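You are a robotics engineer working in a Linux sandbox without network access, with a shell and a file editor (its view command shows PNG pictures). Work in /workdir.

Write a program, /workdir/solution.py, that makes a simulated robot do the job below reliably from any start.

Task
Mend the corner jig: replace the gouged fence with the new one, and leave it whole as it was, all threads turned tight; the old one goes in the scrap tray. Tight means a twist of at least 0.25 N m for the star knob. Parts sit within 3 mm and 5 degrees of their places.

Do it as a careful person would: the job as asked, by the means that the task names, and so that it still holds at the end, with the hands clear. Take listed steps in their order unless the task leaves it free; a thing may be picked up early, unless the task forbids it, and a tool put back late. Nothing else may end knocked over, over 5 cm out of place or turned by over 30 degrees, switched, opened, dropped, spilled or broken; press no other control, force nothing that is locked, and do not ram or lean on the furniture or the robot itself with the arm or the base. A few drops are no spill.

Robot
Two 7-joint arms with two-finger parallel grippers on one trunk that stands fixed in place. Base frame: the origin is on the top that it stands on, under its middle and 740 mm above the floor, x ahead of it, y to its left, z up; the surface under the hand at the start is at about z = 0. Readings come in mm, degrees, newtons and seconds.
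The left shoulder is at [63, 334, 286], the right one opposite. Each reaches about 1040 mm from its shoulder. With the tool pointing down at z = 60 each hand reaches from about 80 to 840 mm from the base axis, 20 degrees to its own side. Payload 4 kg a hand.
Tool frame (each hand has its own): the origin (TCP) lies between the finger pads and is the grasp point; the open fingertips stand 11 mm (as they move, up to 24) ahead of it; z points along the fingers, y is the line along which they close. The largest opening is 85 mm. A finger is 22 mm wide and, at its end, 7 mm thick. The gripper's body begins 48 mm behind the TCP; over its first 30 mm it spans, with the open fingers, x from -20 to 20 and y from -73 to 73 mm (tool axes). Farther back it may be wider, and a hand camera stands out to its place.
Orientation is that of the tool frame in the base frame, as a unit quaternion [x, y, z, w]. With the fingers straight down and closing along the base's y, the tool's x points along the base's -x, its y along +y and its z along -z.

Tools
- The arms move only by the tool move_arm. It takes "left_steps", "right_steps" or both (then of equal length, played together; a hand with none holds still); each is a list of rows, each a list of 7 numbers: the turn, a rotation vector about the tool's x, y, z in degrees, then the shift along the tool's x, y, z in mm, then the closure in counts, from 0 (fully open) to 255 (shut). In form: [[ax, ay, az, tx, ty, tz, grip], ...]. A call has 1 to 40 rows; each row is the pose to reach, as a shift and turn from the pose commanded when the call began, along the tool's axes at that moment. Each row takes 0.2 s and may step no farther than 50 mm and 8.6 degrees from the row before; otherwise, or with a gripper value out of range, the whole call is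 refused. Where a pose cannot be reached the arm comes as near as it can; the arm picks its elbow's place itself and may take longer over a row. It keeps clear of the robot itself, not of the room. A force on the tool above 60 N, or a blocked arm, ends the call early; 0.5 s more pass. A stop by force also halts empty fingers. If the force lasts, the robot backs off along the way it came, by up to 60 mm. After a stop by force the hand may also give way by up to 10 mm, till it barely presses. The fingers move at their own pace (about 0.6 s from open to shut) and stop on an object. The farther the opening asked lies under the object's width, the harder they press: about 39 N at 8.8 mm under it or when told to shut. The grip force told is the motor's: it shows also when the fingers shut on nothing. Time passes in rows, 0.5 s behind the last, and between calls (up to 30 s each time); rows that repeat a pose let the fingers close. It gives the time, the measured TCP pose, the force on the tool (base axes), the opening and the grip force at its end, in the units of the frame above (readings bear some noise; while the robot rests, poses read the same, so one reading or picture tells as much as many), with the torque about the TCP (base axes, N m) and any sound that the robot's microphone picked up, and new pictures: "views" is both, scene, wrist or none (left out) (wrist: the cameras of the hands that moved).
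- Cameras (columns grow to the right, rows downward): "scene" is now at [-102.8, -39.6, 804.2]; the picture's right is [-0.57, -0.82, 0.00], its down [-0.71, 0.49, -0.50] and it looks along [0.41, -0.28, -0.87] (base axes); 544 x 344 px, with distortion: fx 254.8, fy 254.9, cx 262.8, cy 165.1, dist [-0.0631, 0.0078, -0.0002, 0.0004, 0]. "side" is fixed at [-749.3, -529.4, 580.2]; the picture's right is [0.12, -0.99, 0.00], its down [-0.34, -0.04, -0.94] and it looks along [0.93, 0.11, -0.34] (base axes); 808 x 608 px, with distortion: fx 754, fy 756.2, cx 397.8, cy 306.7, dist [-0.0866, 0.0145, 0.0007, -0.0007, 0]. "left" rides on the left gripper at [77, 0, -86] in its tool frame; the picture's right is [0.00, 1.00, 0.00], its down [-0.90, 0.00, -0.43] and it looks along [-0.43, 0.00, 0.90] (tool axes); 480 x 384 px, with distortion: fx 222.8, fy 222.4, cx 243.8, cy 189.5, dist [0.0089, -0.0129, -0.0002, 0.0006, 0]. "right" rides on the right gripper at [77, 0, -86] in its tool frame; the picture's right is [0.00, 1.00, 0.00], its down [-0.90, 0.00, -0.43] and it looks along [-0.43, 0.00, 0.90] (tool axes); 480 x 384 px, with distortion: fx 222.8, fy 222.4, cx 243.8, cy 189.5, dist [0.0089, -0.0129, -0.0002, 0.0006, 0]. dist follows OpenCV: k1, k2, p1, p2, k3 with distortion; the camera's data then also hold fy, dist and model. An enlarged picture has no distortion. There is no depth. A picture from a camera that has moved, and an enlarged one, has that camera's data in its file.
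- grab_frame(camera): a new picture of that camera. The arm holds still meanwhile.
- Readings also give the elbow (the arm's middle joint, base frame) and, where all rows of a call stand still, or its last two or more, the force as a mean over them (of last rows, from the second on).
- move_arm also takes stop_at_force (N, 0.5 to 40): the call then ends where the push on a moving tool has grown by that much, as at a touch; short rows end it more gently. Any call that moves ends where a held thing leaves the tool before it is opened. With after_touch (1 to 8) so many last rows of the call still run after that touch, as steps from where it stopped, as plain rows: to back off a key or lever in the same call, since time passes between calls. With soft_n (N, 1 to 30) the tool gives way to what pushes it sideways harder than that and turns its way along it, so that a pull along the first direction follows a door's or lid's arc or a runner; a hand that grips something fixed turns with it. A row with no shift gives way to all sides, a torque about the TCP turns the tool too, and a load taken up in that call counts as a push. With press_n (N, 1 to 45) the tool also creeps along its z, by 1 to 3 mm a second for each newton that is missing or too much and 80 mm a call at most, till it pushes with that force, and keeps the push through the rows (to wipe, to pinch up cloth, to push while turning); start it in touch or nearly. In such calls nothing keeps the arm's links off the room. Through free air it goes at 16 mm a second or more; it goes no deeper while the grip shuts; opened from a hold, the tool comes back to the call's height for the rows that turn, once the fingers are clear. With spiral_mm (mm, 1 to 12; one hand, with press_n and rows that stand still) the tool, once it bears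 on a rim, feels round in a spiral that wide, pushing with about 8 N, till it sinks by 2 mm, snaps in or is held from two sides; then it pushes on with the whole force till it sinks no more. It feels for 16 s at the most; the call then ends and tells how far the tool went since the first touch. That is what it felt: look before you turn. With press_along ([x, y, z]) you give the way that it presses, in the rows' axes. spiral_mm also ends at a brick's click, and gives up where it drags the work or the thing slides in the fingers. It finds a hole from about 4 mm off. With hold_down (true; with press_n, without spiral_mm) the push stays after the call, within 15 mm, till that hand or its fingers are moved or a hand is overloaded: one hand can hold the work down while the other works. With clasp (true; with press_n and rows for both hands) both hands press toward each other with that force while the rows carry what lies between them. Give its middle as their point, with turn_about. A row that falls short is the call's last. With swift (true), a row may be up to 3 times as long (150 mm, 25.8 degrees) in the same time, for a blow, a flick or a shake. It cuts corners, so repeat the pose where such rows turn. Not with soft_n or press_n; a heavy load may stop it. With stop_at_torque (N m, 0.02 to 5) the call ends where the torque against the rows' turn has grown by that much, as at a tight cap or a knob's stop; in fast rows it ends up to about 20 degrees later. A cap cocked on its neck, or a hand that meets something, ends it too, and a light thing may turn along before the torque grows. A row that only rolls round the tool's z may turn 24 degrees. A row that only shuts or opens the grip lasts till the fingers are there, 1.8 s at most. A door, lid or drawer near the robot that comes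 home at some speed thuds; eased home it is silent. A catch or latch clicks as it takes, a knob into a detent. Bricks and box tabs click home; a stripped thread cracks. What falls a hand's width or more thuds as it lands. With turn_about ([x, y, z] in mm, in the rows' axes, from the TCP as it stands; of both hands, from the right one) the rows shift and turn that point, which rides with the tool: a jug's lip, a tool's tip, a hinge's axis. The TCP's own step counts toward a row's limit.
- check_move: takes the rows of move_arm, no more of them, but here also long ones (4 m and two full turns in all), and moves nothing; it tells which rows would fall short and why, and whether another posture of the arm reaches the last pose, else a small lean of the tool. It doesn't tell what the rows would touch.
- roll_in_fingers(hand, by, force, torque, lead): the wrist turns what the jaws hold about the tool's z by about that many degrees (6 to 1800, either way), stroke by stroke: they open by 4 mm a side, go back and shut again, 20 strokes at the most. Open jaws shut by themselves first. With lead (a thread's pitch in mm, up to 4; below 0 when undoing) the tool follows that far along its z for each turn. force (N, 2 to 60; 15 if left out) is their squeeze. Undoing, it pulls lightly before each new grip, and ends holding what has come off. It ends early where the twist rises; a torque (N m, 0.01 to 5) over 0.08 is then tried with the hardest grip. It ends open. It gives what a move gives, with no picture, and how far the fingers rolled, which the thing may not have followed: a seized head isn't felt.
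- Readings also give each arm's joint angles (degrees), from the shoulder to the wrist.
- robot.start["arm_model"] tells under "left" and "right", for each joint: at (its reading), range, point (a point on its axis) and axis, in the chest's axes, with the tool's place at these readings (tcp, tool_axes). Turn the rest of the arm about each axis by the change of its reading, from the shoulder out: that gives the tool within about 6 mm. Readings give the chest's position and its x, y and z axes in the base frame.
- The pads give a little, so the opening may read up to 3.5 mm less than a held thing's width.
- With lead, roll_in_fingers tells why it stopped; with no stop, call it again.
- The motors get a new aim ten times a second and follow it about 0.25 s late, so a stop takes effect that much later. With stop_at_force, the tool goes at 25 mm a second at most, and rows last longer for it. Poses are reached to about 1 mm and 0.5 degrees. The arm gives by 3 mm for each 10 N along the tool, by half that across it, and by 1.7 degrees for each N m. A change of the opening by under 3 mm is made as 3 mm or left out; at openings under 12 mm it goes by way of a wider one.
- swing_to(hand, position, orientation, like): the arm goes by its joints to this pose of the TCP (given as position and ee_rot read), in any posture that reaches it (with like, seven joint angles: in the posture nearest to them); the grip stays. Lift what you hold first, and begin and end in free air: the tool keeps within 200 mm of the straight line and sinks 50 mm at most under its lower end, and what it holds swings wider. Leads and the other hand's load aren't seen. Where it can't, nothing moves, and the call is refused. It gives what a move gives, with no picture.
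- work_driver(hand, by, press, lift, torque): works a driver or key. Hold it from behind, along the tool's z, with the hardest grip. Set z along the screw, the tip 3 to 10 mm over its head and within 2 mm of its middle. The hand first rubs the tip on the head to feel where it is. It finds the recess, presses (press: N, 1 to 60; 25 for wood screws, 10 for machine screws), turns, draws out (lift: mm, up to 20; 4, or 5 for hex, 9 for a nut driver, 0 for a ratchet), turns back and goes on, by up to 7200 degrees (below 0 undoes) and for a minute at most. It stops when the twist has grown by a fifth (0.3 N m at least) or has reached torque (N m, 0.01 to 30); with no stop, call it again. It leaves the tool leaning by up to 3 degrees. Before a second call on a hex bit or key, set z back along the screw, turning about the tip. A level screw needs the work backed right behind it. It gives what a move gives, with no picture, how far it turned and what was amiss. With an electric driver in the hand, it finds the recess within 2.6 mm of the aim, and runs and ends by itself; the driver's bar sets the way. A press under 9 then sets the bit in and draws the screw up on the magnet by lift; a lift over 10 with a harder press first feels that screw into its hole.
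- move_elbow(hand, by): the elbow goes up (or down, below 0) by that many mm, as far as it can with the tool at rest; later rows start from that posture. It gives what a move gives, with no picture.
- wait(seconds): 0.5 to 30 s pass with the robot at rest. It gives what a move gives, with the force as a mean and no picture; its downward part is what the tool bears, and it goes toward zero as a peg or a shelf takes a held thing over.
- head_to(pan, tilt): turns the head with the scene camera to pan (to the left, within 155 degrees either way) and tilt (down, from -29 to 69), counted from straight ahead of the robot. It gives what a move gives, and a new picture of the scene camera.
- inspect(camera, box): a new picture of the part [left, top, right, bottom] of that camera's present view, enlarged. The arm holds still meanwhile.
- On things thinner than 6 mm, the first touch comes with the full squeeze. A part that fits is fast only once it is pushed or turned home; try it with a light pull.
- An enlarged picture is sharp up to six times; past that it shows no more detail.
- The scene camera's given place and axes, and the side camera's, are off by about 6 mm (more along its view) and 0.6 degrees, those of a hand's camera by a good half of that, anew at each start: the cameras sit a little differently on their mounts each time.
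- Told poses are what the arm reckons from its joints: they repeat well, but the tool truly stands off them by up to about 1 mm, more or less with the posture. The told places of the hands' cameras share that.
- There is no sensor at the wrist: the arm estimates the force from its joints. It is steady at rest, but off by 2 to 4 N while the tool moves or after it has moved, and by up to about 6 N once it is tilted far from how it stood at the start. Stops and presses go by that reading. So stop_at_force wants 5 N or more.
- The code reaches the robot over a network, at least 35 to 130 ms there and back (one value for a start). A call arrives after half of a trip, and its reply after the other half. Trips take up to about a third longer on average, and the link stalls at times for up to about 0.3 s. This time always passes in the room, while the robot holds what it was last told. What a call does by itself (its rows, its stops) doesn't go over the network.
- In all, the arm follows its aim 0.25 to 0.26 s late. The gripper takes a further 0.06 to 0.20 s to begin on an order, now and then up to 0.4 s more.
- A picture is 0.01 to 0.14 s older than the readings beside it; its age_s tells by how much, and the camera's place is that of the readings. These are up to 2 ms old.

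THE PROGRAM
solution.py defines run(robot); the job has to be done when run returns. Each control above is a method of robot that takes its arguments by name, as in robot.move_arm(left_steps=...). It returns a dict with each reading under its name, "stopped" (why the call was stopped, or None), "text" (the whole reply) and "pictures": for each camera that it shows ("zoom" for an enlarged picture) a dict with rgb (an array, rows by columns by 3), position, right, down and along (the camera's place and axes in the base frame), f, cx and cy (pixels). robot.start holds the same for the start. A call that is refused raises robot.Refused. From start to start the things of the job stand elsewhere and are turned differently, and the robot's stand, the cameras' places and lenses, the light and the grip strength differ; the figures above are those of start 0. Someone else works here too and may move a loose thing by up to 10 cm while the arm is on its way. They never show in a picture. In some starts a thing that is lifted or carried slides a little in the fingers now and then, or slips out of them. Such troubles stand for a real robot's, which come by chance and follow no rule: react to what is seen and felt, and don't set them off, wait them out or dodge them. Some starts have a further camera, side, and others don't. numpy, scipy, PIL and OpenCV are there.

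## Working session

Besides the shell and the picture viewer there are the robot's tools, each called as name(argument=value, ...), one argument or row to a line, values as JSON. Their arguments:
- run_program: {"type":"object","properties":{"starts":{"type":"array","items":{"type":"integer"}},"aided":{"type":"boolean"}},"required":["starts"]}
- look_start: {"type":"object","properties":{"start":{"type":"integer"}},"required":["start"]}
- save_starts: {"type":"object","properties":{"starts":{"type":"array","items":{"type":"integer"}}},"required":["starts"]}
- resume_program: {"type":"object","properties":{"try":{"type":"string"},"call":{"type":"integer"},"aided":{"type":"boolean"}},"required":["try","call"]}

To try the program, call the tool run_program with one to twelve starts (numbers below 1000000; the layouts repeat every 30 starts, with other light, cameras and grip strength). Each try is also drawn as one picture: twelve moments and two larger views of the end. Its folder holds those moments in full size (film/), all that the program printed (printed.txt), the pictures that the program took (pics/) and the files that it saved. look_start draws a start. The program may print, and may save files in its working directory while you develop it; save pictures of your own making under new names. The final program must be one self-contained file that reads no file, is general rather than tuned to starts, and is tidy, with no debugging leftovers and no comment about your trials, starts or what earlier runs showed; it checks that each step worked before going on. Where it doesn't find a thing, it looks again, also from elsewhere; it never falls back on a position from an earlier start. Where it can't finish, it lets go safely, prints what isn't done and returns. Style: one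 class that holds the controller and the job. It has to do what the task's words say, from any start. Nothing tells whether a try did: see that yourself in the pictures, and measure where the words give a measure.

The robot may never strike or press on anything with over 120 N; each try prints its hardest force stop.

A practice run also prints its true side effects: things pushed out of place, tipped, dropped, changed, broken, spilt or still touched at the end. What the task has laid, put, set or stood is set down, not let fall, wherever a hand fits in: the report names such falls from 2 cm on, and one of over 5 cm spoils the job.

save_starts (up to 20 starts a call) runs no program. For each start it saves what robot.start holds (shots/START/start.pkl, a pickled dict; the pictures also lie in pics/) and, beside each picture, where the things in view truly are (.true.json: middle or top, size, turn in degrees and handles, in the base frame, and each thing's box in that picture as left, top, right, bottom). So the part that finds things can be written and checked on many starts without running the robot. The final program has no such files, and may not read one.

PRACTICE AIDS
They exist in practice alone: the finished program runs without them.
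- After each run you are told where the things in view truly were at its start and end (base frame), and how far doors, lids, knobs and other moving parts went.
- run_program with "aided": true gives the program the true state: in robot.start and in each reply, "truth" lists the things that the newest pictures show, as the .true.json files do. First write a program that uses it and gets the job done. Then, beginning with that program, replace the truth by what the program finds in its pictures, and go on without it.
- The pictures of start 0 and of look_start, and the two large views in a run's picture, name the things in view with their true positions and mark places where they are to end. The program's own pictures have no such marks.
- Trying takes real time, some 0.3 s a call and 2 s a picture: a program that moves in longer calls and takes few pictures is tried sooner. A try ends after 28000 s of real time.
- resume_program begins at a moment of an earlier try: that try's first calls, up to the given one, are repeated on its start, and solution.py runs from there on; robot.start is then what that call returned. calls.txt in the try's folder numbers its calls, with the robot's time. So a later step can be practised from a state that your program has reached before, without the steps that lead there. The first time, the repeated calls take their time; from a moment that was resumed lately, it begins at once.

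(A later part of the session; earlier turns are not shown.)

```bash
cd /workdir && cat src/g_job.py src/z_dev.py
```

```text
    # ---------------------------------------------------------------- the steps of the job

    def comes_free(self, pull):
        """Try the gripped knob with a light pull; if it holds on its thread, ease off again."""
        rest = self.tool()[2, 3]
        self.send([pose(z=-pull)] * 3)
        if self.tool()[2, 3] - rest > 1.9:
            return True
        self.send([pose(z=3)])
        return False

    def turn_back(self, twist, z):
        """Open, and roll the hand to the knob's flats that lie nearest this twist, at the knob's present height."""
        self.set_opening(KNOB['width'] + FINGER_ROOM)
        lift = z - self.tool()[2, 3]
        self.turn_hand(60 * round((twist - twist_of(self.tool())) / 60), lift if abs(lift) > 1.2 else 0)

    def unscrew(self, name):
        """Undo a knob stroke by stroke, and lift it off its stud."""
        grip = self.reach_for(name, twist=0)
        bottom = self.tool()[2, 3]
        for turned in range(STROKE, 2 * THREAD, STROKE):
            self.close_on(name)
            self.turn_hand(STROKE)
            if self.comes_free(3.3):
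                self.hold(name, grip)
                self.wound[name] = 0
                if not self.rise(10, stop_at_force=8):
                    return
                self.let_go()
                self.wound[name] = STROKE
            self.turn_back(0, bottom + min(turned, THREAD) / 360)
        raise RuntimeError(f'the {name} does not come off')

    def remove_knob(self, name):
        if self.wound[name]:
            self.unscrew(name)
        self.put_aside(name)

    def in_tray(self, name):
        corners = apply(self.at[name], np.concatenate(blocks(PARTS[name])))
        return self.outside(TRAY['boxes'], self.at['tray'], corners[:, :2]).max() < 0 and corners[:, 2].max() < 30

    def scrap(self, name):
        if self.held != name and self.in_tray(name):
            return
        self.pick(name)

        def place():
            places = [self.at['tray'] @ pose(yaw=turn) @ pose(7.5, -10, 4) for turn in (0, 180)]
            return min(places, key=lambda place: abs(twist_of(place @ inv(self.in_hand))))

        if not self.confirm('tray', [self.carry_to(place())]):
            self.lose('tray', 'was not where it had been')
        self.lower_onto(place())

    def press_down(self, force, lowest):
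        """Let what is held sink, with no move sideways, until it is that low or sinks no more."""
        for _ in range(8):
            before = self.tool()[2, 3]
            down = self.tool()[:3, :3].T @ (0, 0, -1)
            self.send([np.eye(4)] * 15, press_n=force, press_along=down.round(4).tolist())
            if before - self.tool()[2, 3] < 0.8 or (self.tool() @ self.in_hand)[2, 3] < lowest:
                break
        return (self.tool() @ self.in_hand)[2, 3]

    def held_as_usual(self):
        slip = self.in_hand @ hand_pose(*PARTS[self.held]['grip'], 180)
        return norm(turn_of(slip)) < 8 and norm(slip[:3, 3]) < 10

    def line_up(self, name):
        """Bring the held part's holes just over the studs, judged in pictures that show it and the plate."""
        hover = STUD_TOP + 4 - PARTS[name]['seat']
        self.travel(raised(self.seat(name), hover + 10) @ inv(self.in_hand))
        for count in range(6):
            view = self.capture()
            if not self.check_grip(view) or not self.held_as_usual():
                self.put_aside(name)
                self.lose(name, 'had shifted in the fingers')
            if not self.track_plate(view):
                self.put_aside(name)
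                self.find_plate()
                raise InterruptedError('the plate was not where it had been')
            error = view['eye'] @ inv(view['told'] @ self.mount_fix)
            goal = inv(error) @ raised(self.seat(name), hover) @ inv(self.in_hand)
            holes = apply(self.in_hand, [(u, v, 0) for u, v in STUDS])
            miss = apply(view['told'] @ inv(self.camera_mount), holes) - apply(goal, holes)
            self.note('miss', name, miss, view)
            if norm(miss[:, :2], axis=1).max() < 0.6 + 0.1 * count and abs(miss[:, 2]).max() < 2.5:
                break
            self.straight(goal)
            self.settle(goal, holes, 0.4)

    def mount(self, name):
        """Put the fence or the bar over the studs."""
        if self.held != name and self.lies_in_place(name):
            return
        self.pick(name)
        if not self.held_as_usual():
            self.put_aside(name)
            self.pick(name)
        self.line_up(name)
        above, seat = self.tool(), PARTS[name]['seat']
        if self.press_down(8, seat + 0.3) > seat + 8:
            if not self.straight(raised(above, 8), stop_at_force=14):
                raise InterruptedError(f'the {name} did not go over the studs')
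        self.release(seat)
        self.at[name] = self.seat(name)
        view = self.capture()
        self.track_plate(view)
        if not self.confirm(name, [view], LOOSE) or not self.lies_in_place(name):
            self.lose(name, 'does not lie in its place')
        self.at[name] = self.seat(name)

    def lies_in_place(self, name):
        corners = np.concatenate(blocks(PARTS[name]))
        return norm(apply(self.at[name], corners) - apply(self.seat(name), corners), axis=1).max() < 4

    def start_thread(self, name):
        """Set a knob on its stud, give it a first turn under a light push, and try it with a pull."""
        self.pick(name)
        stud = raised(self.seat(name), STUD_TOP + 10 - KNOB['seat'])
        solids = self.obstacles()
        tools = sorted((stud @ hand_pose(*KNOB['grip'], heading) for heading in range(0, 360, 10)),
                       key=lambda tool: abs(twist_of(tool) - 135))
        start = next((tool for tool in tools if self.can_grip(tool, KNOB, solids)), tools[0])
        self.travel(start)
        view = self.capture()
        self.note('knob', name, view)
        self.settle(start, [(0, 0, 37)], 0.3)
        self.press_down(6, 0)
        self.turn_hand(-180, press_n=6)
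        if self.comes_free(5.2):
            self.rise(10)
            raise InterruptedError(f'the {name} did not take to its thread')
        self.let_go()
        self.wound[name] = 180
        self.at[name] = self.seat(name)

    def knob_height(self, name):
        """The height at which to grip a knob, going by how far it is wound on; the pitch is 1 mm."""
        return KNOB['seat'] + KNOB['grip'][2] + (THREAD - self.wound[name]) / 360

    def tighten(self, name):
        """Run a knob down its thread stroke by stroke, then turn it tight."""
        if self.wound[name]:
            self.at[name][2, 3] = self.knob_height(name) - KNOB['grip'][2]
            self.reach_for(name, twist=115)
        else:
            self.start_thread(name)
        tight = False
        while not tight and self.wound[name] < THREAD + 720:
            self.turn_back(115, self.knob_height(name))
            self.close_on(name)
            heading = yaw_of(self.tool())
            if self.turn_hand(-STROKE, stop_at_torque=0.4):
                self.state = self.robot.roll_in_fingers(hand='right', by=45, lead=1, force=30, torque=TIGHT)
                tight = 'torque asked' in (self.state['stopped'] or '')
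            self.wound[name] += max(wrap(heading - yaw_of(self.tool())), 30)
        self.set_opening(KNOB['width'] + FINGER_ROOM)
        self.rise(30)
        self.note('turned', name, self.wound[name])
        if not tight or self.wound[name] < THREAD - 400:
            self.unscrew(name)
            raise InterruptedError(f'the {name} did not run down its thread and get tight')

    def inspect(self):
        """Look the finished jig and the tray over."""
        self.set_opening(FULL_OPEN)
        plate = self.at['plate']
        views = [self.look_at(apply(plate, (u, 20, 0)), 190, yaw_of(plate) + heading, aside=70)
                 for u, heading in ((-30, 200), (0, 110))]
        for view in views:
            self.track_plate(view)
        for name in ('new fence', 'clamp bar', 'far knob', 'near knob'):
            self.at[name] = self.seat(name)
        if not self.confirm('clamp bar', views, LOOSE) or not self.lies_in_place('clamp bar'):
            raise RuntimeError('the clamp bar does not lie in its place')
        for name in ('far knob', 'near knob', 'new fence'):
            self.confirm(name, views, LOOSE)
        view = self.look_at(self.at['tray'][:3, 3], 220, yaw_of(plate) + 180, aside=70)
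        if not (self.confirm('tray', [view]) and self.confirm('old fence', [view]) and self.in_tray('old fence')):
            raise RuntimeError('the gouged fence is not seen in the tray')

    def persist(self, step, *names):
        """Do a step; where something got in its way, take it up again from how things are now."""
        for _ in range(8):
            try:
                if self.lost:
                    self.find_again(self.lost)
                return step(*names)
            except InterruptedError as trouble:
                print(f'{trouble}; trying again')
        raise RuntimeError('too many tries went wrong')

    def withdraw(self):
        """Set down whatever is still held, and take the hand up and out of the way."""
        with suppress(InterruptedError, RuntimeError, self.robot.Refused):
            if self.held:
                self.put_aside(self.held)
        with suppress(InterruptedError, self.robot.Refused):
            if self.held:
                self.rise(-self.tool()[2, 3], stop_at_force=7)
        self.held = None
        self.set_opening(min(self.width() + 14, FULL_OPEN))
        self.rise(max(0, 200 - self.tool()[2, 3]), stop_at_force=20)

    def plan(self):
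        return [('clear the way', self.stow_left_arm),
                ('find the things', self.survey),
                ('measure the jig', self.calibrate),
                ('take off the far knob', self.remove_knob, 'far knob'),
                ('take off the near knob', self.remove_knob, 'near knob'),
                ('take off the clamp bar', self.put_aside, 'clamp bar'),
                ('scrap the gouged fence', self.scrap, 'old fence'),
                ('fit the new fence', self.mount, 'new fence'),
                ('put back the clamp bar', self.mount, 'clamp bar'),
                ('tighten the near knob', self.tighten, 'near knob'),
                ('tighten the far knob', self.tighten, 'far knob'),
                ('check the work', self.inspect)]

    def run(self):
        steps = self.plan()
        try:
            while steps:
                self.note('step', steps[0][0])
                self.persist(*steps[0][1:])
                steps.pop(0)
            print('The jig is mended and the gouged fence is in the scrap tray.')
        except (RuntimeError, self.robot.Refused) as trouble:
            print(f'Stopped: {trouble}. Not done: {", ".join(step[0] for step in steps)}.')
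        self.withdraw()


def run(robot):
    JigMender(robot).run()


# ================= development wrapper (not part of the final program)
import pickle, time, traceback
np.set_printoptions(suppress=True, linewidth=220, precision=2)
LOG = open('log.txt', 'w')
def log(*a):
    print(*a, file=LOG); LOG.flush()
def six(T): return np.r_[T[:3, 3], yaw_of(T), tilt_of(T)].round(2)
class Spy:
    def __init__(s, robot):
        s.r = robot; s.start = robot.start; s.Refused = robot.Refused; s.n = 0; s.truth = {}; s.m = None
    def __getattr__(s, name):
        f = getattr(s.r, name)
        def call(**kw):
            if s.m is not None:
                pickle.dump({k: v for k, v in s.m.__dict__.items() if k not in ('robot', 'state', 'map_xy', 'bench', 'plan')}, open(f'state_{s.n:03d}.pkl', 'wb')) if s.mark else None
                s.mark = False
            rep = f(**kw); s.n += 1
            rows = kw.get('right_steps'); opts = {k: v for k, v in kw.items() if not k.endswith('steps') and k not in ('hand', 'camera', 'press_along')}
            if 'right_position' in rep:
                T = pose(*rep['right_position']); T[:3, :3] = Rotation.from_quat(rep['right_ee_rot']).as_matrix()
                log(f'#{s.n} t{rep["time"]:.0f}', name[:4], f'{len(rows)}x' if rows else '', np.round(rows[-1], 1) if rows else '', opts or '', '->', np.round(T[:3, 3], 1), f'h{yaw_of(T):.1f} l{180 - tilt_of(T):.1f}', 'F', rep['right_wrist_force'], 'w', rep['right_gripper_width'],
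                    'J', np.int32(np.round(rep['right_joint angles']))[[0, 1, 2, 3, 6]], (rep['stopped'] or '')[:70], *[f'{k}={rep[k]}' for k in rep if not k.startswith(('right_', 'left_', 'chest', 'head', 'right joints', 'left joints')) and k not in ('time', 'stopped', 'text', 'pictures', 'truth')])
            else:
                log(f'#{s.n}', name)
            seen = {}
            for t in rep.get('truth') or []:
                if 'centre' in t: seen.setdefault(t['name'], []).append((*t['centre'], t['yaw'], t['tilt']))
            for k, v in seen.items():
                if s.truth.get(k) != v: log('      TRUTH', k, v); s.truth[k] = v
            return rep
        return call
    mark = False
def note(self, kind, name, *a):
    if kind == 'step':
        log('=====', name); self.robot.mark = True
        if self.bench is not None: np.save('bench.npy', self.bench)
    elif kind in ('confirm', 'spot', 'grip'):
        frame, share, views = a
        c = apply(frame, np.concatenate(blocks(PARTS[name]))); c = apply(frame, (np.concatenate(blocks(PARTS[name])).min(0) + np.concatenate(blocks(PARTS[name])).max(0)) / 2)
        log('  ', kind, name, 'centre', c.round(2), six(frame)[3:], f'share {share:.2f}', six(inv(self.tool()) @ frame @ hand_pose(*PARTS[name]['grip'], 180)) if kind == 'grip' else '')
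        view = views[-1]; im = cv2.resize(np.uint8(view['rgb'][..., ::-1]), None, fx=2, fy=2, interpolation=cv2.INTER_CUBIC)
        for u, v in self.project(view, apply(frame, rim_points(PARTS[name])[0])):
            if abs(u) < 2000: cv2.circle(im, (int(2 * u + 1), int(2 * v + 1)), 1, (0, 255, 0), -1)
        cv2.imwrite(f'fit_{self.robot.n:03d}_{kind}.jpg', im)
    elif kind == 'miss': log('   miss', a[0].ravel().round(2), 'plate', six(self.at['plate']), 'creep', ((a[1]['told'] @ inv(self.camera_mount))[:3, 3] - self.tool()[:3, 3]).round(2))
    elif kind == 'knob': pass
    else: log('  ', kind, name, *a)
JigMender.note = note
_print = print
def print(*a, **k):
    _print(*a, **k)
    if 'file' not in k: _print('!!!!!', *a, file=LOG)
def run(robot):
    spy = Spy(robot); m = JigMender(spy); spy.m = m
    m.run()
    log('mount', m.mount_fix[:3, 3], turn_of(m.mount_fix))
def resume(robot, run, n, step):
    m = restored(robot, run, n); plan = m.plan(); m.plan = lambda: plan[step:]
    m.opening = 0 if m.held else m.width(); m.run()
def restored(robot, run, n):
    m = JigMender.__new__(JigMender); spy = Spy(robot); spy.m = m; m.robot = spy; m.state = robot.start
    m.__dict__.update(pickle.load(open(f'/workdir/runs/{run}/state_{n:03d}.pkl', 'rb')))
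    m.bench = np.load(f'/workdir/runs/{run}/bench.npy')
    m.map_xy = np.stack(np.meshgrid(np.arange(-60, 900, 3.0), np.arange(-880, 200, 3.0)), -1)
    return m
```

```bash
cd /workdir && cat summ.py lg.sh exp.sh build.sh off.py t20.py t21.py mont.py ed.py; python summ.py 017
```

```text
import sys,glob,re
import numpy as np
for d in sorted(glob.glob(f'runs/{sys.argv[1]}_start*'),key=lambda d:int(d.split('start')[1])):
    L=open(d+'/log.txt').read().split('\n'); n=0; out=[]
    for l in L:
        m=re.match(r'#(\d+)',l)
        if m: n=int(m.group(1))
        if l.startswith('!!!!!'): out.append(f'[{n}] '+l[6:150].replace('; trying again',''))
    print(d[5:], '|', ' | '.join(out))
#!/bin/bash
# lg.sh run from to
awk -v a=$2 -v b=$3 '/^#/{n=substr($1,2)+0} n>=a && n<=b' runs/$1/log.txt | cut -c1-${4:-250}
#!/bin/bash
cd /workdir; cat src/[a-z]_*.py $1 > solution.py; python3 -m py_compile solution.py
#!/bin/bash
cd /workdir
if [ "$1" = final ]; then cat src/[a-y]_*.py | grep -v 'self\.note(' > solution.py; else cat src/[a-z]_*.py > solution.py; fi
python3 -m py_compile solution.py && wc -l solution.py
"""offline harness"""
import glob, json, pickle, time, sys
src=''.join(open(f).read() for f in sorted(glob.glob('/workdir/src/[a-y]_*.py')))
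exec(compile(src,'core','exec'))
from geo import load
from mont import montage
np.set_printoptions(suppress=True,linewidth=200,precision=2)
MOUNT=np.eye(4); MOUNT[:3,3]=(77,0,-86); a=np.arcsin(0.4305); MOUNT[:3,:3]=np.c_[(0,1,0),(-np.cos(a),0,-np.sin(a)),(-np.sin(a),0,np.cos(a))]
class Fake:
    start=dict(right_position=[400,-400,300],right_ee_rot=[0,1,0,0],right_gripper_width=85.3,pictures=dict(right=dict(position=(np.array([[-1,0,0,400],[0,1,0,-400],[0,0,-1,300],[0,0,0,1.]])@MOUNT)[:3,3],**dict(zip(('right','down','along'),(np.diag([-1,1,-1.])@MOUNT[:3,:3]).T)))))
    def grab_frame(s,camera): return dict(pictures=dict(right=s.pic))
JigMender.note=lambda *a:None
def new(): return JigMender(Fake())
def getview(m,f,w=85.3):
    p=load(f); m.robot.pic=p
    E=np.eye(4); E[:3,3]=p['position']; E[:3,:3]=np.c_[p['right'],p['down'],p['along']]
    T=E@inv(MOUNT); m.state=dict(right_position=T[:3,3],right_ee_rot=Rotation.from_matrix(T[:3,:3]).as_quat(),right_gripper_width=w)
    return m.capture()
def six(T): return np.r_[T[:3,3],yaw_of(T),tilt_of(T)].round(2)
def draw(m,view,items,scale=2,marks=None):
    im=cv2.resize(np.uint8(view['rgb'][...,::-1]),None,fx=scale,fy=scale,interpolation=cv2.INTER_CUBIC)
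    for part,T in items:
        P=apply(T,rim_points(part)[0] if isinstance(part,dict) else part)
        for u,v in m.project(view,P):
            if abs(u)<2000: cv2.circle(im,(int((u+.5)*scale),int((v+.5)*scale)),1 if not isinstance(part,dict) else 0,(0,255,0),-1)
    if marks is not None:
        for u,v in marks: cv2.circle(im,(int((u+.5)*scale),int((v+.5)*scale)),1,(255,0,0),-1)
    return im
from lay import *
def restore(run,n):
    m=new(); m.__dict__.update(pickle.load(open(f'runs/{run}/state_{n:03d}.pkl','rb'))); m.bench=np.load(f'runs/{run}/bench.npy'); return m
if __name__=='__main__':
    m=restore('013_start9',89)
    for n,T in m.at.items(): print(n,six(T))
    print(six(m.leaflet))
    part=FENCE; solids=m.obstacles(leave_out=['new fence'])
    hand=np.concatenate(hand_blocks(part['width']+20,18))
    for c,g in m.grips(part):
        t=m.at['new fence']@g
        if m.in_reach(t):
            print(round(c),six(g),'wrist',[norm(wrist_of(raised(t,l))).round() for l in (0,60)],'tw',twist_of(t).round(),[ (round(m.clearance(apply(raised(t,l),hand),solids),1),int(np.argmin([m.clearance(apply(raised(t,l),hand),[s]) for s in solids]))) for l in (0,60)])
from t20 import *
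import re
def pic_of(run,call):
    calls=[int(l.split()[0]) for l in open(f'runs/{run}/calls.txt') if 'grab' in l]
    fs=[f for f in sorted(glob.glob(f'runs/{run}/pics/*_right.png')) if not f.endswith('000_right.png')]
    return fs[len(fs)-len(calls)+calls.index(call)]
def width_at(run,call):
    w=85
    for l in open(f'runs/{run}/log.txt'):
        mm=re.match(r'#(\d+) .* w ([\d.]+) ',l)
        if mm and int(mm.group(1))<=call: w=float(mm.group(2))
    return w
def state_before(run,call):
    return restore(run,max(n for n in [int(f[-7:-4]) for f in glob.glob(f'runs/{run}/state_*.pkl')] if n<call))
def view_at(m,run,call): return getview(m,pic_of(run,call),width_at(run,call))
if __name__=='__main__':
    ims=[]
    for run,call in [('013_start0',161),('013_start0',163),('013_start10',143),('013_start11',154)]:
        m=state_before(run,call); v=view_at(m,run,call)
        h,p=m.grid_marks(v,m.at['plate']); print(len(h), m.fit_grid([v],m.at['plate']) is not None)
        im=draw(m,v,[(GRID,m.at['plate'])],2,p); im[cv2.resize(v['clear'],None,fx=2,fy=2)<0.5]//=2
        ims.append(im)
    montage(ims,2,0.8,'v/m.png')
import sys,cv2,numpy as np
def montage(files,cols,scale=1.0,out='v/m.png',labels=None):
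    ims=[cv2.imread(f) if isinstance(f,str) else f for f in files]
    h=max(i.shape[0] for i in ims); w=max(i.shape[1] for i in ims)
    h=int(h*scale);w=int(w*scale)
    rows=(len(ims)+cols-1)//cols
    M=np.zeros((rows*h,cols*w,3),np.uint8)
    for k,i in enumerate(ims):
        i=cv2.resize(i,None,fx=scale,fy=scale,interpolation=cv2.INTER_AREA if scale<1 else cv2.INTER_CUBIC)[:h,:w].copy()
        lab=labels[k] if labels else (files[k] if isinstance(files[k],str) else str(k))
        cv2.putText(i,str(lab)[-40:],(3,14),0,0.45,(0,255,255),1)
        M[k//cols*h:k//cols*h+i.shape[0],k%cols*w:k%cols*w+i.shape[1]]=i
    cv2.imwrite(out,M)
if __name__=='__main__':
    montage(sys.argv[4:],int(sys.argv[2]),float(sys.argv[3]),sys.argv[1])
def sub(f,*pairs):
    s=open('/workdir/src/'+f).read()
    for a,b in zip(pairs[::2],pairs[1::2]):
        assert s.count(a)==1,(f,a,s.count(a))
        s=s.replace(a,b)
    open('/workdir/src/'+f,'w').write(s)
017_start0 | [266] the tray was not where it had been | [277] the old fence did not come to rest where it should | [282] the old fence did not come to rest where it should | [287] the old fence did not come to rest where it should | [292] the old fence did not come to rest where it should | [297] the old fence did not come to rest where it should | [302] the old fence did not come to rest where it should | [307] the old fence did not come to rest where it should | [307] Stopped: too many tries went wrong. Not done: scrap the gouged fence, fit the new fence, put back the clamp bar, tighten the near knob, tighten 
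017_start1 | [138] the near knob was not where it had been | [148] the near knob was not where it had been | [155] Stopped: the fingers cannot get at the near knob. Not done: take off the near knob, take off the clamp bar, scrap the gouged fence, fit the new 
017_start4 | [264] the tray was not where it had been | [275] the old fence did not come to rest where it should | [280] the old fence did not come to rest where it should | [285] the old fence did not come to rest where it should | [290] the old fence did not come to rest where it should | [295] the old fence did not come to rest where it should | [300] the old fence did not come to rest where it should | [305] the old fence did not come to rest where it should | [305] Stopped: too many tries went wrong. Not done: scrap the gouged fence, fit the new fence, put back the clamp bar, tighten the near knob, tighten 
017_start6 | [263] the tray was not where it had been | [274] the old fence did not come to rest where it should | [279] the old fence did not come to rest where it should | [284] the old fence did not come to rest where it should | [289] the old fence did not come to rest where it should | [294] the old fence did not come to rest where it should | [299] the old fence did not come to rest where it should | [304] the old fence did not come to rest where it should | [304] Stopped: too many tries went wrong. Not done: scrap the gouged fence, fit the new fence, put back the clamp bar, tighten the near knob, tighten 
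017_start7 | [135] the near knob was not where it had been | [144] the near knob was not where it had been | [289] the old fence slipped out of the fingers | [307] the tray was not where it had been | [315] the tray was not where it had been | [326] the old fence did not come to rest where it should | [331] the old fence did not come to rest where it should | [336] the old fence did not come to rest where it should | [341] the old fence did not come to rest where it should | [346] the old fence did not come to rest where it should | [346] Stopped: too many tries went wrong. Not done: scrap the gouged fence, fit the new fence, put back the clamp bar, tighten the near knob, tighten 
017_start8 | [134] the near knob has been moved | [146] the near knob has been moved | [158] the near knob has been moved | [170] the near knob has been moved | [182] the near knob has been moved | [326] the tray was not where it had been | [337] the old fence did not come to rest where it should | [342] the old fence did not come to rest where it should | [347] the old fence did not come to rest where it should | [352] the old fence did not come to rest where it should | [357] the old fence did not come to rest where it should | [362] the old fence did not come to rest where it should | [367] the old fence did not come to rest where it should | [367] Stopped: too many tries went wrong. Not done: scrap the gouged fence, fit the new fence, put back the clamp bar, tighten the near knob, tighten 
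017_start9 | [278] the tray was not where it had been | [289] the old fence did not come to rest where it should | [294] the old fence did not come to rest where it should | [299] the old fence did not come to rest where it should | [304] the old fence did not come to rest where it should | [309] the old fence did not come to rest where it should | [311] the tray was not where it had been | [322] the old fence did not come to rest where it should | [322] Stopped: too many tries went wrong. Not done: scrap the gouged fence, fit the new fence, put back the clamp bar, tighten the near knob, tighten 
017_start13 | [133] the near knob was not where it had been | [281] the old fence slipped out of the fingers | [314] the new fence slipped out of the fingers | [465] the far knob did not take to its thread | [476] the far knob did not take to its thread | [487] the far knob did not take to its thread | [496] the far knob did not take to its thread | [578] Stopped: the gouged fence is not seen in the tray. Not done: check the work.
```

```bash
cd /workdir && ./lg.sh 017_start0 250 283 220; ls runs/017_start0/fit_2[67]*
```

```text
#250 t381 move 1x [  0.1  -0.1  -0.1   0.5  -1.   -0.  255. ]  -> [ 248.5 -509.8   70.6] h-79.8 l0.1 F [-1.0, -0.6, -1.6] w 23.9 J [-70  26 -34 138 105] 
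      TRUTH clamp bar [(291.0, -481.0, 49.0, 100.0, 0)]
#251 t384 move 3x [  0.1  -0.1   0.3   0.6   0.8  49.4 255. ] {'stop_at_force': 7} -> [ 249.7 -508.4   26.6] h-80.2 l0.2 F [-0.5, -0.4, 1.4] w 23.9 J [-57  32 -18 140  94] stopped in row 3 (right hand): the force on the 
      TRUTH clamp bar [(292.0, -479.0, 5.0, 100.0, 0)]
#252 t385 move 1x [  0.   0.   0.   0.   0.   0. 141.]  -> [ 249.6 -508.5   26.5] h-80.2 l0.2 F [-0.2, -1.2, 0.6] w 38.4 J [-57  32 -18 140  94] 
      TRUTH clamp bar [(292.0, -480.0, 5.0, 100.0, 0)]
#253 t386 move 3x [  0.   -0.    0.   -0.    0.1 -45.5 141. ]  -> [ 249.2 -508.2   72.3] h-80.2 l0.1 F [-0.2, -0.9, 0.1] w 38.4 J [-70  26 -35 138 104] 
===== scrap the gouged fence
#254 t387 move 1x [0. 0. 0. 0. 0. 0. 0.]  -> [ 249.3 -508.4   72. ] h-80.2 l0.1 F [-0.2, -0.9, 0.3] w 85.3 J [-70  26 -35 138 104] 
#255 t392 move 20x [  0.1  -0.1 137.6 145.7 147.1 -31.5   0. ]  -> [ 370.2 -340.   103.2] h142.1 l0.2 F [-0.9, -1.4, 1.1] w 85.3 J [  0  20   2 128 -34] 
#256 t393 move 1x [  0.1   0.2   6.7  -5.7 -10.2  -1.8   0. ]  -> [ 372.2 -328.4  104.8] h135.4 l0.1 F [-1.6, -1.1, 0.8] w 85.3 J [  3  20   4 128 -42] 
#257 grab_frame
   confirm old fence centre [ 358.45 -381.82   26.  ] [-44.57   0.  ] share 0.91 
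#258 t394 move 2x [-0.  -0.1  0.   0.1  0.2 29.8 91. ]  -> [ 371.9 -328.9   74.7] h135.4 l0.1 F [0.0, -0.8, 1.4] w 55.2 J [  3  25   4 130 -41] 
#259 t395 move 1x [ 0.  0.  0.  0.  0.  0. 91.]  -> [ 371.7 -328.8   74.7] h135.5 l0.1 F [0.0, -0.8, 1.7] w 55.2 J [  3  25   4 130 -41] 
#260 grab_frame
   confirm old fence centre [ 358.23 -382.05   26.  ] [-44.58   0.  ] share 0.94 
#261 t397 move 2x [-0.  -0.1  0.   0.2 -0.4 29.7 91. ] {'stop_at_force': 10} -> [ 372.2 -328.6   45.1] h135.5 l0.1 F [-0.8, -1.3, 0.6] w 55.2 J [  2  30   3 131 -40] 
#262 t398 move 1x [  0.   0.   0.   0.   0.   0. 255.]  -> [ 372.  -328.8   45.1] h135.4 l0.1 F [-1.4, -0.8, 1.0] w 39.9 J [  2  30   3 131 -40] 
#263 t399 move 1x [  0.1  -0.    0.   -0.4  -0.3  -2.9 255. ] {'stop_at_force': 14} -> [ 371.7 -328.6   47.9] h135.4 l0.1 F [-1.2, -1.1, -0.8] w 39.9 J [  2  29   3 131 -40] 
      TRUTH gouged fence [(358.0, -381.0, 29.0, -44.0, 0)]
#264 t402 move 3x [ -0.   -0.1   0.    0.1  -0.4 -42.1 255. ] {'stop_at_force': 14} -> [ 372.4 -328.6   90.6] h135.5 l0.1 F [-0.7, -1.2, 0.0] w 39.9 J [  3  22   4 129 -41] 
      TRUTH gouged fence [(359.0, -381.0, 71.0, -44.0, 0)]
#265 t405 move 14x [ -0.   -0.1   0.5 294.4  -8.1  19.2 255. ]  -> [ 588.  -528.9   69.9] h135.0 l0.1 F [-0.9, 0.0, -1.0] w 39.9 J [-19  48   3  79 -22] 
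      TRUTH gouged fence [(574.0, -582.0, 51.0, -45.0, 0)]
#266 grab_frame
      TRUTH gouged fence [(574.0, -582.0, 50.0, -45.0, 0)]
   grip old fence centre [ 573.1  -581.65   51.98] [-44.71   1.24] share 0.68 [-0.56  0.45 -1.64 -0.32  1.13]
   confirm tray centre [ 575.33 -574.49   17.5 ] [-44.82   0.  ] share 0.49 
!!!!! the tray was not where it had been; trying again
#267 t406 move 3x [ -0.    0.   -0.   -0.1   0.  -45.1 255. ]  -> [ 587.7 -528.8  115.9] h135.0 l0.1 F [0.4, -0.7, -2.0] w 39.9 J [-19  44   4  77 -22] 
      TRUTH gouged fence [(573.0, -581.0, 96.0, -45.0, 0)]
#268 t408 move 1x [0. 0. 0. 0. 0. 0. 0.]  -> [ 587.8 -528.9  115.7] h135.0 l0.1 F [0.4, -0.7, -0.5] w 85.3 J [-19  44   4  77 -22] 
      TRUTH gouged fence [(574.0, -581.0, 13.0, -45.0, 0)]
#269 t409 move 5x [ -0.1   0.1  30.4  21.8  36.4 -74.4   0. ]  -> [ 578.1 -570.2  190.3] h104.4 l0.2 F [-0.4, -1.7, 1.4] w 85.3 J [-19  41  12  69 -45] 
#270 grab_frame
#271 t413 move 15x [   0.1    0.2 -100.2    8.1    7.5    0.3    0. ]  -> [ 572.2 -579.8  189.7] h-155.2 l0.2 F [-1.3, -2.1, -0.1] w 85.3 J [-32  41 -12  69  45] 
#272 grab_frame
   spot tray centre [ 573.  -571.    17.5] [-45.   0.] share 0.29 
   spot tray centre [ 582.  -580.    34.5] [-45.   0.] share 0.23 
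   spot tray centre [ 591.  -583.    52.5] [-40.   0.] share 0.16 
   spot tray centre [ 732.  -844.    69.5] [50.  0.] share 0.12 
   confirm tray centre [ 574.47 -572.09   14.39] [-44.88   0.55] share 0.99 
#273 t417 move 11x [ -0.5   1.4  70.   33.7 -46.1 119.    0. ]  -> [ 583.9 -524.1   70.8] h134.6 l1.5 F [-0.7, -1.7, 0.8] w 85.3 J [-17  46   6  82 -20] 
#274 grab_frame
   grip old fence centre [ 572.19 -580.31   33.24] [-45.68  12.98] share 0.22 [ 9.19  0.45 12.8   0.3  14.4 ]
   confirm tray centre [ 572.58 -569.55   14.37] [-45.02   0.55] share 0.76 
#275 t418 move 1x [-0.1  0.1 -0.  -3.3 -0.5 -0.1  0. ]  -> [ 581.7 -521.1   70.8] h134.7 l1.5 F [-0.4, -2.1, 0.4] w 85.3 J [-16  46   6  83 -21] 
#276 t420 move 3x [-0.1  0.1  0.1 -0.8  0.4 49.3  0. ] {'stop_at_force': 7} -> [ 581.3 -521.3   20.7] h134.8 l1.4 F [-0.8, -1.5, 1.8] w 85.3 J [-16  51   6  84 -20] 
      TRUTH scrap tray [(574.0, -571.0, 18.0, -45.0, 0)]
#277 t422 move 3x [  0.    0.    0.    1.2   0.  -49.7   0. ]  -> [ 581.9 -521.5   71. ] h134.8 l1.5 F [-0.3, -0.3, -1.1] w 85.3 J [-16  46   7  83 -21] 
!!!!! the old fence did not come to rest where it should; trying again
#278 t422 move 1x [ 0.4  0.   0.2 -0.  -0.1  0.3  0. ]  -> [ 582.  -521.9   71. ] h134.2 l1.4 F [-0.3, -0.3, -0.4] w 85.3 J [-16  46   7  83 -21] 
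#279 grab_frame
   grip old fence centre [ 572.45 -579.83   33.9 ] [-45.88  14.56] share 0.21 [12.85 -0.03 11.79  0.09 15.82]
   confirm tray centre [ 573.34 -569.28   14.38] [-45.11   0.55] share 0.71 
#280 t423 move 1x [-0.2  0.2 -0.3  0.  -1.1  0.   0. ]  -> [ 582.5 -520.6   71. ] h134.8 l1.8 F [-0.2, -0.3, -0.6] w 85.3 J [-16  46   7  83 -21] 
#281 t426 move 3x [-0.1 -0.3  0.3 -0.9  0.6 49.5  0. ] {'stop_at_force': 7} -> [ 582.9 -521.2   21.2] h134.7 l1.5 F [-0.2, -0.1, 1.4] w 85.3 J [-16  51   6  84 -20] 
      TRUTH gouged fence [(574.0, -580.0, 13.0, -45.0, 0)]
      TRUTH scrap tray [(575.0, -571.0, 18.0, -45.0, 0)]
#282 t427 move 3x [ -0.   -0.   -0.    1.3  -0.2 -49.3   0. ]  -> [ 582.7 -521.7   71. ] h134.7 l1.7 F [-0.4, 0.3, -0.1] w 85.3 J [-16  46   7  83 -21] 
!!!!! the old fence did not come to rest where it should; trying again
#283 t428 move 1x [ 0.2 -0.1  0.2 -0.3 -0.4  0.3  0. ]  -> [ 583.2 -520.5   70. ] h134.4 l1.5 F [-0.9, 0.1, 0.4] w 85.3 J [-16  46   7  83 -21] 
runs/017_start0/fit_260_confirm.jpg
runs/017_start0/fit_266_confirm.jpg
runs/017_start0/fit_266_grip.jpg
runs/017_start0/fit_272_confirm.jpg
runs/017_start0/fit_272_spot.jpg
runs/017_start0/fit_274_confirm.jpg
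runs/017_start0/fit_274_grip.jpg
runs/017_start0/fit_279_confirm.jpg
runs/017_start0/fit_279_grip.jpg
```

```bash
cd /workdir && python mont.py v/m.png 2 0.8 runs/017_start0/fit_266_confirm.jpg runs/017_start0/fit_272_confirm.jpg runs/017_start0/fit_274_confirm.jpg runs/017_start13/fit_57*_confirm.jpg; ./lg.sh 017_start13 565 581 220; grep -h "confirm tray" runs/017_start*/log.txt | head -60
```

```text
#565 t1003 move 1x [  0.   0.   0.   0.   0.   0. 106.]  -> [ 505.5 -447.3   82.9] h175.9 l0.3 F [-3.2, -0.3, -0.8] w 49.6 J [ -9  36   8 102  18] 
#566 t1005 move 9x [  -0.   -0. -120.    0.    0.    0.  106.]  -> [ 505.4 -446.5   82.4] h-64.0 l0.4 F [-3.7, -0.7, -0.8] w 49.6 J [-31  40 -25 100 111] 
#567 t1006 move 1x [  0.   0.   0.   0.   0.   0. 255.]  -> [ 505.2 -446.8   82.7] h-64.1 l0.4 F [-3.4, -1.0, -0.7] w 34.9 J [-31  40 -25 100 111] 
      TRUTH star knob [(506.0, -449.0, 59.0, -5.0, 0), (350.0, -418.0, 59.0, -77.0, 0)]
#568 t1009 move 9x [  0.   0. 120.   0.   0.  -0. 255.] {'stop_at_torque': 0.4} -> [ 507.4 -448.    82.5] h-168.1 l0.1 F [-3.9, -0.6, -1.0] w 34.9 J [-12  36   4 101  30] stopped in row 8 (right hand): the torque grew by
      TRUTH star knob [(506.0, -449.0, 59.0, -108.0, 0), (350.0, -418.0, 59.0, -77.0, 0)]
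#569 t1021 roll   {'by': 45, 'lead': 1, 'force': 30, 'torque': 0.5} -> [ 507.4 -448.3   82.2] h-172.0 l0.8 F [-2.5, -1.1, 0.0] w 51.7 J [-12  36   4 101  28] the twist at the wrist rose to the torque asked for fingers ro
      TRUTH star knob [(506.0, -449.0, 59.0, -113.0, 0), (350.0, -418.0, 59.0, -76.0, 0)]
#570 t1022 move 1x [  0.   0.   0.   0.   0.   0. 106.]  -> [ 507.4 -448.3   82.2] h-172.0 l0.8 F [-2.6, -1.2, 0.0] w 51.7 J [-12  36   4 101  28] 
#571 t1023 move 2x [  0.    0.   -0.    0.3  -0.3 -30.  106. ]  -> [ 507.1 -448.6  112.8] h-171.8 l0.9 F [-2.1, -0.9, -1.8] w 51.7 J [-12  33   5 100  28] 
   turned far knob 2092.9938573262375
===== check the work
#572 t1024 move 1x [0. 0. 0. 0. 0. 0. 0.]  -> [ 507.1 -448.6  112.5] h-172.0 l0.9 F [-2.3, -0.9, -2.0] w 85.3 J [-12  33   5 100  28] 
#573 t1026 move 5x [ -0.8  -0.4  32.1 -82.5 -42.3 -77.9   0. ]  -> [ 418.8 -419.1  189.9] h155.6 l0.3 F [-1.8, -0.7, -1.1] w 85.3 J [ -3  16  14 111  -4] 
#574 grab_frame
#575 t1029 move 13x [-0.   0.3 89.7 35.2  3.2 -0.2  0. ]  -> [ 449.8 -436.1  190.3] h65.9 l0.2 F [-1.4, 0.1, -1.8] w 85.3 J [ 10  22  34 106 -84] 
#576 grab_frame
   confirm clamp bar centre [ 427.41 -436.8    38.55] [-44.62   0.13] share 0.62 
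   confirm far knob centre [ 505.87 -448.48   57.59] [-52.75   1.06] share 0.94 
   confirm near knob centre [ 349.61 -417.46   57.38] [-17.24   1.68] share 0.98 
   confirm new fence centre [ 429.19 -455.51   22.52] [-47.23  27.15] share 0.26 
#577 t1034 move 12x [  -0.2   -0.1  -70.   108.  -258.6  -29.     0. ]  -> [ 642.6 -640.   219.3] h136.3 l0.6 F [-2.0, 0.9, 0.5] w 85.3 J [-24  56  15  33 -11] 
#578 grab_frame
   confirm tray centre [ 645.07 -641.13   17.5 ] [-45.2   0. ] share 0.54 
   confirm old fence centre [ 642.75 -650.83   13.  ] [-45.13   0.  ] share 0.34 
!!!!! Stopped: the gouged fence is not seen in the tray. Not done: check the work.
#579 t1035 move 1x [0. 0. 0. 0. 0. 0. 0.]  -> [ 642.3 -639.7  220. ] h136.1 l0.4 F [-1.9, 0.7, 0.7] w 85.3 J [-24  56  15  34 -11] 
#580 t1036 move 1x [ 0. -0.  0.  0. -0. -0.  0.] {'stop_at_force': 20} -> [ 642.3 -639.7  219.9] h136.1 l0.4 F [-2.0, 0.7, 0.8] w 85.3 J [-24  56  15  34 -11] 
mount [-1.02 -0.24 -0.78] [ 0.12 -0.01  0.11]
   confirm tray centre [ 579.16 -576.99   17.5 ] [-44.99   0.  ] share 0.99 
   confirm tray centre [ 575.33 -574.49   17.5 ] [-44.82   0.  ] share 0.49 
   confirm tray centre [ 574.47 -572.09   14.39] [-44.88   0.55] share 0.99 
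   confirm tray centre [ 572.58 -569.55   14.37] [-45.02   0.55] share 0.76 
   confirm tray centre [ 573.34 -569.28   14.38] [-45.11   0.55] share 0.71 
   confirm tray centre [ 573.68 -568.84   14.38] [-45.33   0.55] share 0.72 
   confirm tray centre [ 574.05 -568.08   14.38] [-45.31   0.55] share 0.72 
   confirm tray centre [ 574.22 -567.23   14.38] [-45.37   0.55] share 0.71 
   confirm tray centre [ 574.84 -567.19   14.39] [-45.49   0.55] share 0.73 
   confirm tray centre [ 575.6  -567.24   14.4 ] [-44.75   0.55] share 0.64 
   confirm tray centre [ 575.52 -573.38   17.5 ] [-44.73   0.  ] share 0.94 
   confirm tray centre [ 642.16 -640.39   17.5 ] [-44.88   0.  ] share 0.95 
   confirm tray centre [ 646.75 -645.06   17.5 ] [-44.99   0.  ] share 0.57 
   confirm tray centre [ 645.07 -641.13   17.5 ] [-45.2   0. ] share 0.54 
   confirm tray centre [ 578.12 -571.93   17.5 ] [-44.92   0.  ] share 0.95 
   confirm tray centre [ 574.95 -572.2    17.5 ] [-46.29   0.  ] share 0.39 
   confirm tray centre [ 573.8  -571.81   14.12] [-45.03   0.62] share 0.93 
   confirm tray centre [ 571.57 -570.33   14.09] [-44.14   0.62] share 0.51 
   confirm tray centre [ 572.21 -569.54   14.1 ] [-45.17   0.62] share 0.66 
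   confirm tray centre [ 572.87 -568.63   14.11] [-45.32   0.62] share 0.73 
   confirm tray centre [ 573.46 -567.97   14.11] [-45.45   0.62] share 0.72 
   confirm tray centre [ 573.51 -567.23   14.12] [-45.52   0.62] share 0.67 
   confirm tray centre [ 573.92 -566.96   14.12] [-45.62   0.62] share 0.73 
   confirm tray centre [ 574.48 -566.44   14.13] [-45.7    0.62] share 0.72 
   confirm tray centre [ 570.83 -572.55   17.5 ] [-45.27   0.  ] share 0.44 
   confirm tray centre [ 567.48 -570.6    17.5 ] [-45.   0.] share 0.44 
   confirm tray centre [ 573.68 -572.4    14.04] [-44.98   0.54] share 0.89 
   confirm tray centre [ 571.74 -571.77   14.03] [-43.85   0.54] share 0.56 
   confirm tray centre [ 571.94 -571.18   14.03] [-44.28   0.54] share 0.56 
   confirm tray centre [ 571.79 -571.23   14.03] [-44.24   0.54] share 0.68 
   confirm tray centre [ 571.64 -571.2    14.03] [-44.21   0.54] share 0.66 
   confirm tray centre [ 571.76 -570.61   14.03] [-44.32   0.54] share 0.61 
   confirm tray centre [ 571.75 -571.02   14.03] [-44.32   0.54] share 0.65 
   confirm tray centre [ 571.93 -571.11   14.03] [-44.37   0.54] share 0.62 
   confirm tray centre [ 639.71 -643.25   17.5 ] [-45.19   0.  ] share 0.93 
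   confirm tray centre [ 640.12 -642.88   17.5 ] [-44.8   0. ] share 0.47 
   confirm tray centre [ 645.27 -642.89   14.03] [-44.78   0.54] share 0.92 
   confirm tray centre [ 644.7  -643.09   14.03] [-44.     0.54] share 0.33 
   confirm tray centre [ 645.21 -642.88   14.03] [-44.86   0.54] share 0.97 
   confirm tray centre [ 642.17 -639.97   14.01] [-45.02   0.54] share 0.61 
   confirm tray centre [ 642.07 -640.27   14.01] [-44.98   0.54] share 0.70 
   confirm tray centre [ 641.99 -640.25   14.01] [-44.99   0.54] share 0.75 
   confirm tray centre [ 641.84 -639.95   14.01] [-44.98   0.54] share 0.60 
   confirm tray centre [ 642.04 -640.17   14.02] [-44.92   0.54] share 0.61 
   confirm tray centre [ 647.56 -643.88   17.5 ] [-45.49   0.  ] share 0.97 
   confirm tray centre [ 646.39 -645.03   17.5 ] [-45.06   0.  ] share 0.50 
   confirm tray centre [ 646.41 -642.48   14.42] [-45.03   0.86] share 0.98 
   confirm tray centre [ 644.25 -641.35   14.4 ] [-45.     0.86] share 0.75 
   confirm tray centre [ 644.9  -642.56   14.4 ] [-44.92   0.86] share 0.74 
   confirm tray centre [ 644.63 -641.06   14.41] [-44.97   0.86] share 0.69 
   confirm tray centre [ 644.8  -642.94   14.4 ] [-45.62   0.86] share 0.64 
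   confirm tray centre [ 645.38 -642.83   14.41] [-45.27   0.85] share 0.89 
   confirm tray centre [ 645.44 -642.33   14.41] [-45.21   0.85] share 0.98 
   confirm tray centre [ 645.76 -642.76   14.42] [-45.32   0.85] share 0.71 
   confirm tray centre [ 577.63 -571.94   17.5 ] [-44.67   0.  ] share 0.97 
   confirm tray centre [ 574.47 -574.99   17.5 ] [-43.59   0.  ] share 0.27 
   confirm tray centre [ 573.6  -571.66   13.32] [-44.8    0.59] share 0.85 
   confirm tray centre [ 571.28 -570.69   13.3 ] [-43.24   0.59] share 0.51 
   confirm tray centre [ 571.68 -571.     13.3 ] [-43.05   0.59] share 0.56 
   confirm tray centre [ 571.47 -570.86   13.3 ] [-43.02   0.59] share 0.58 
```

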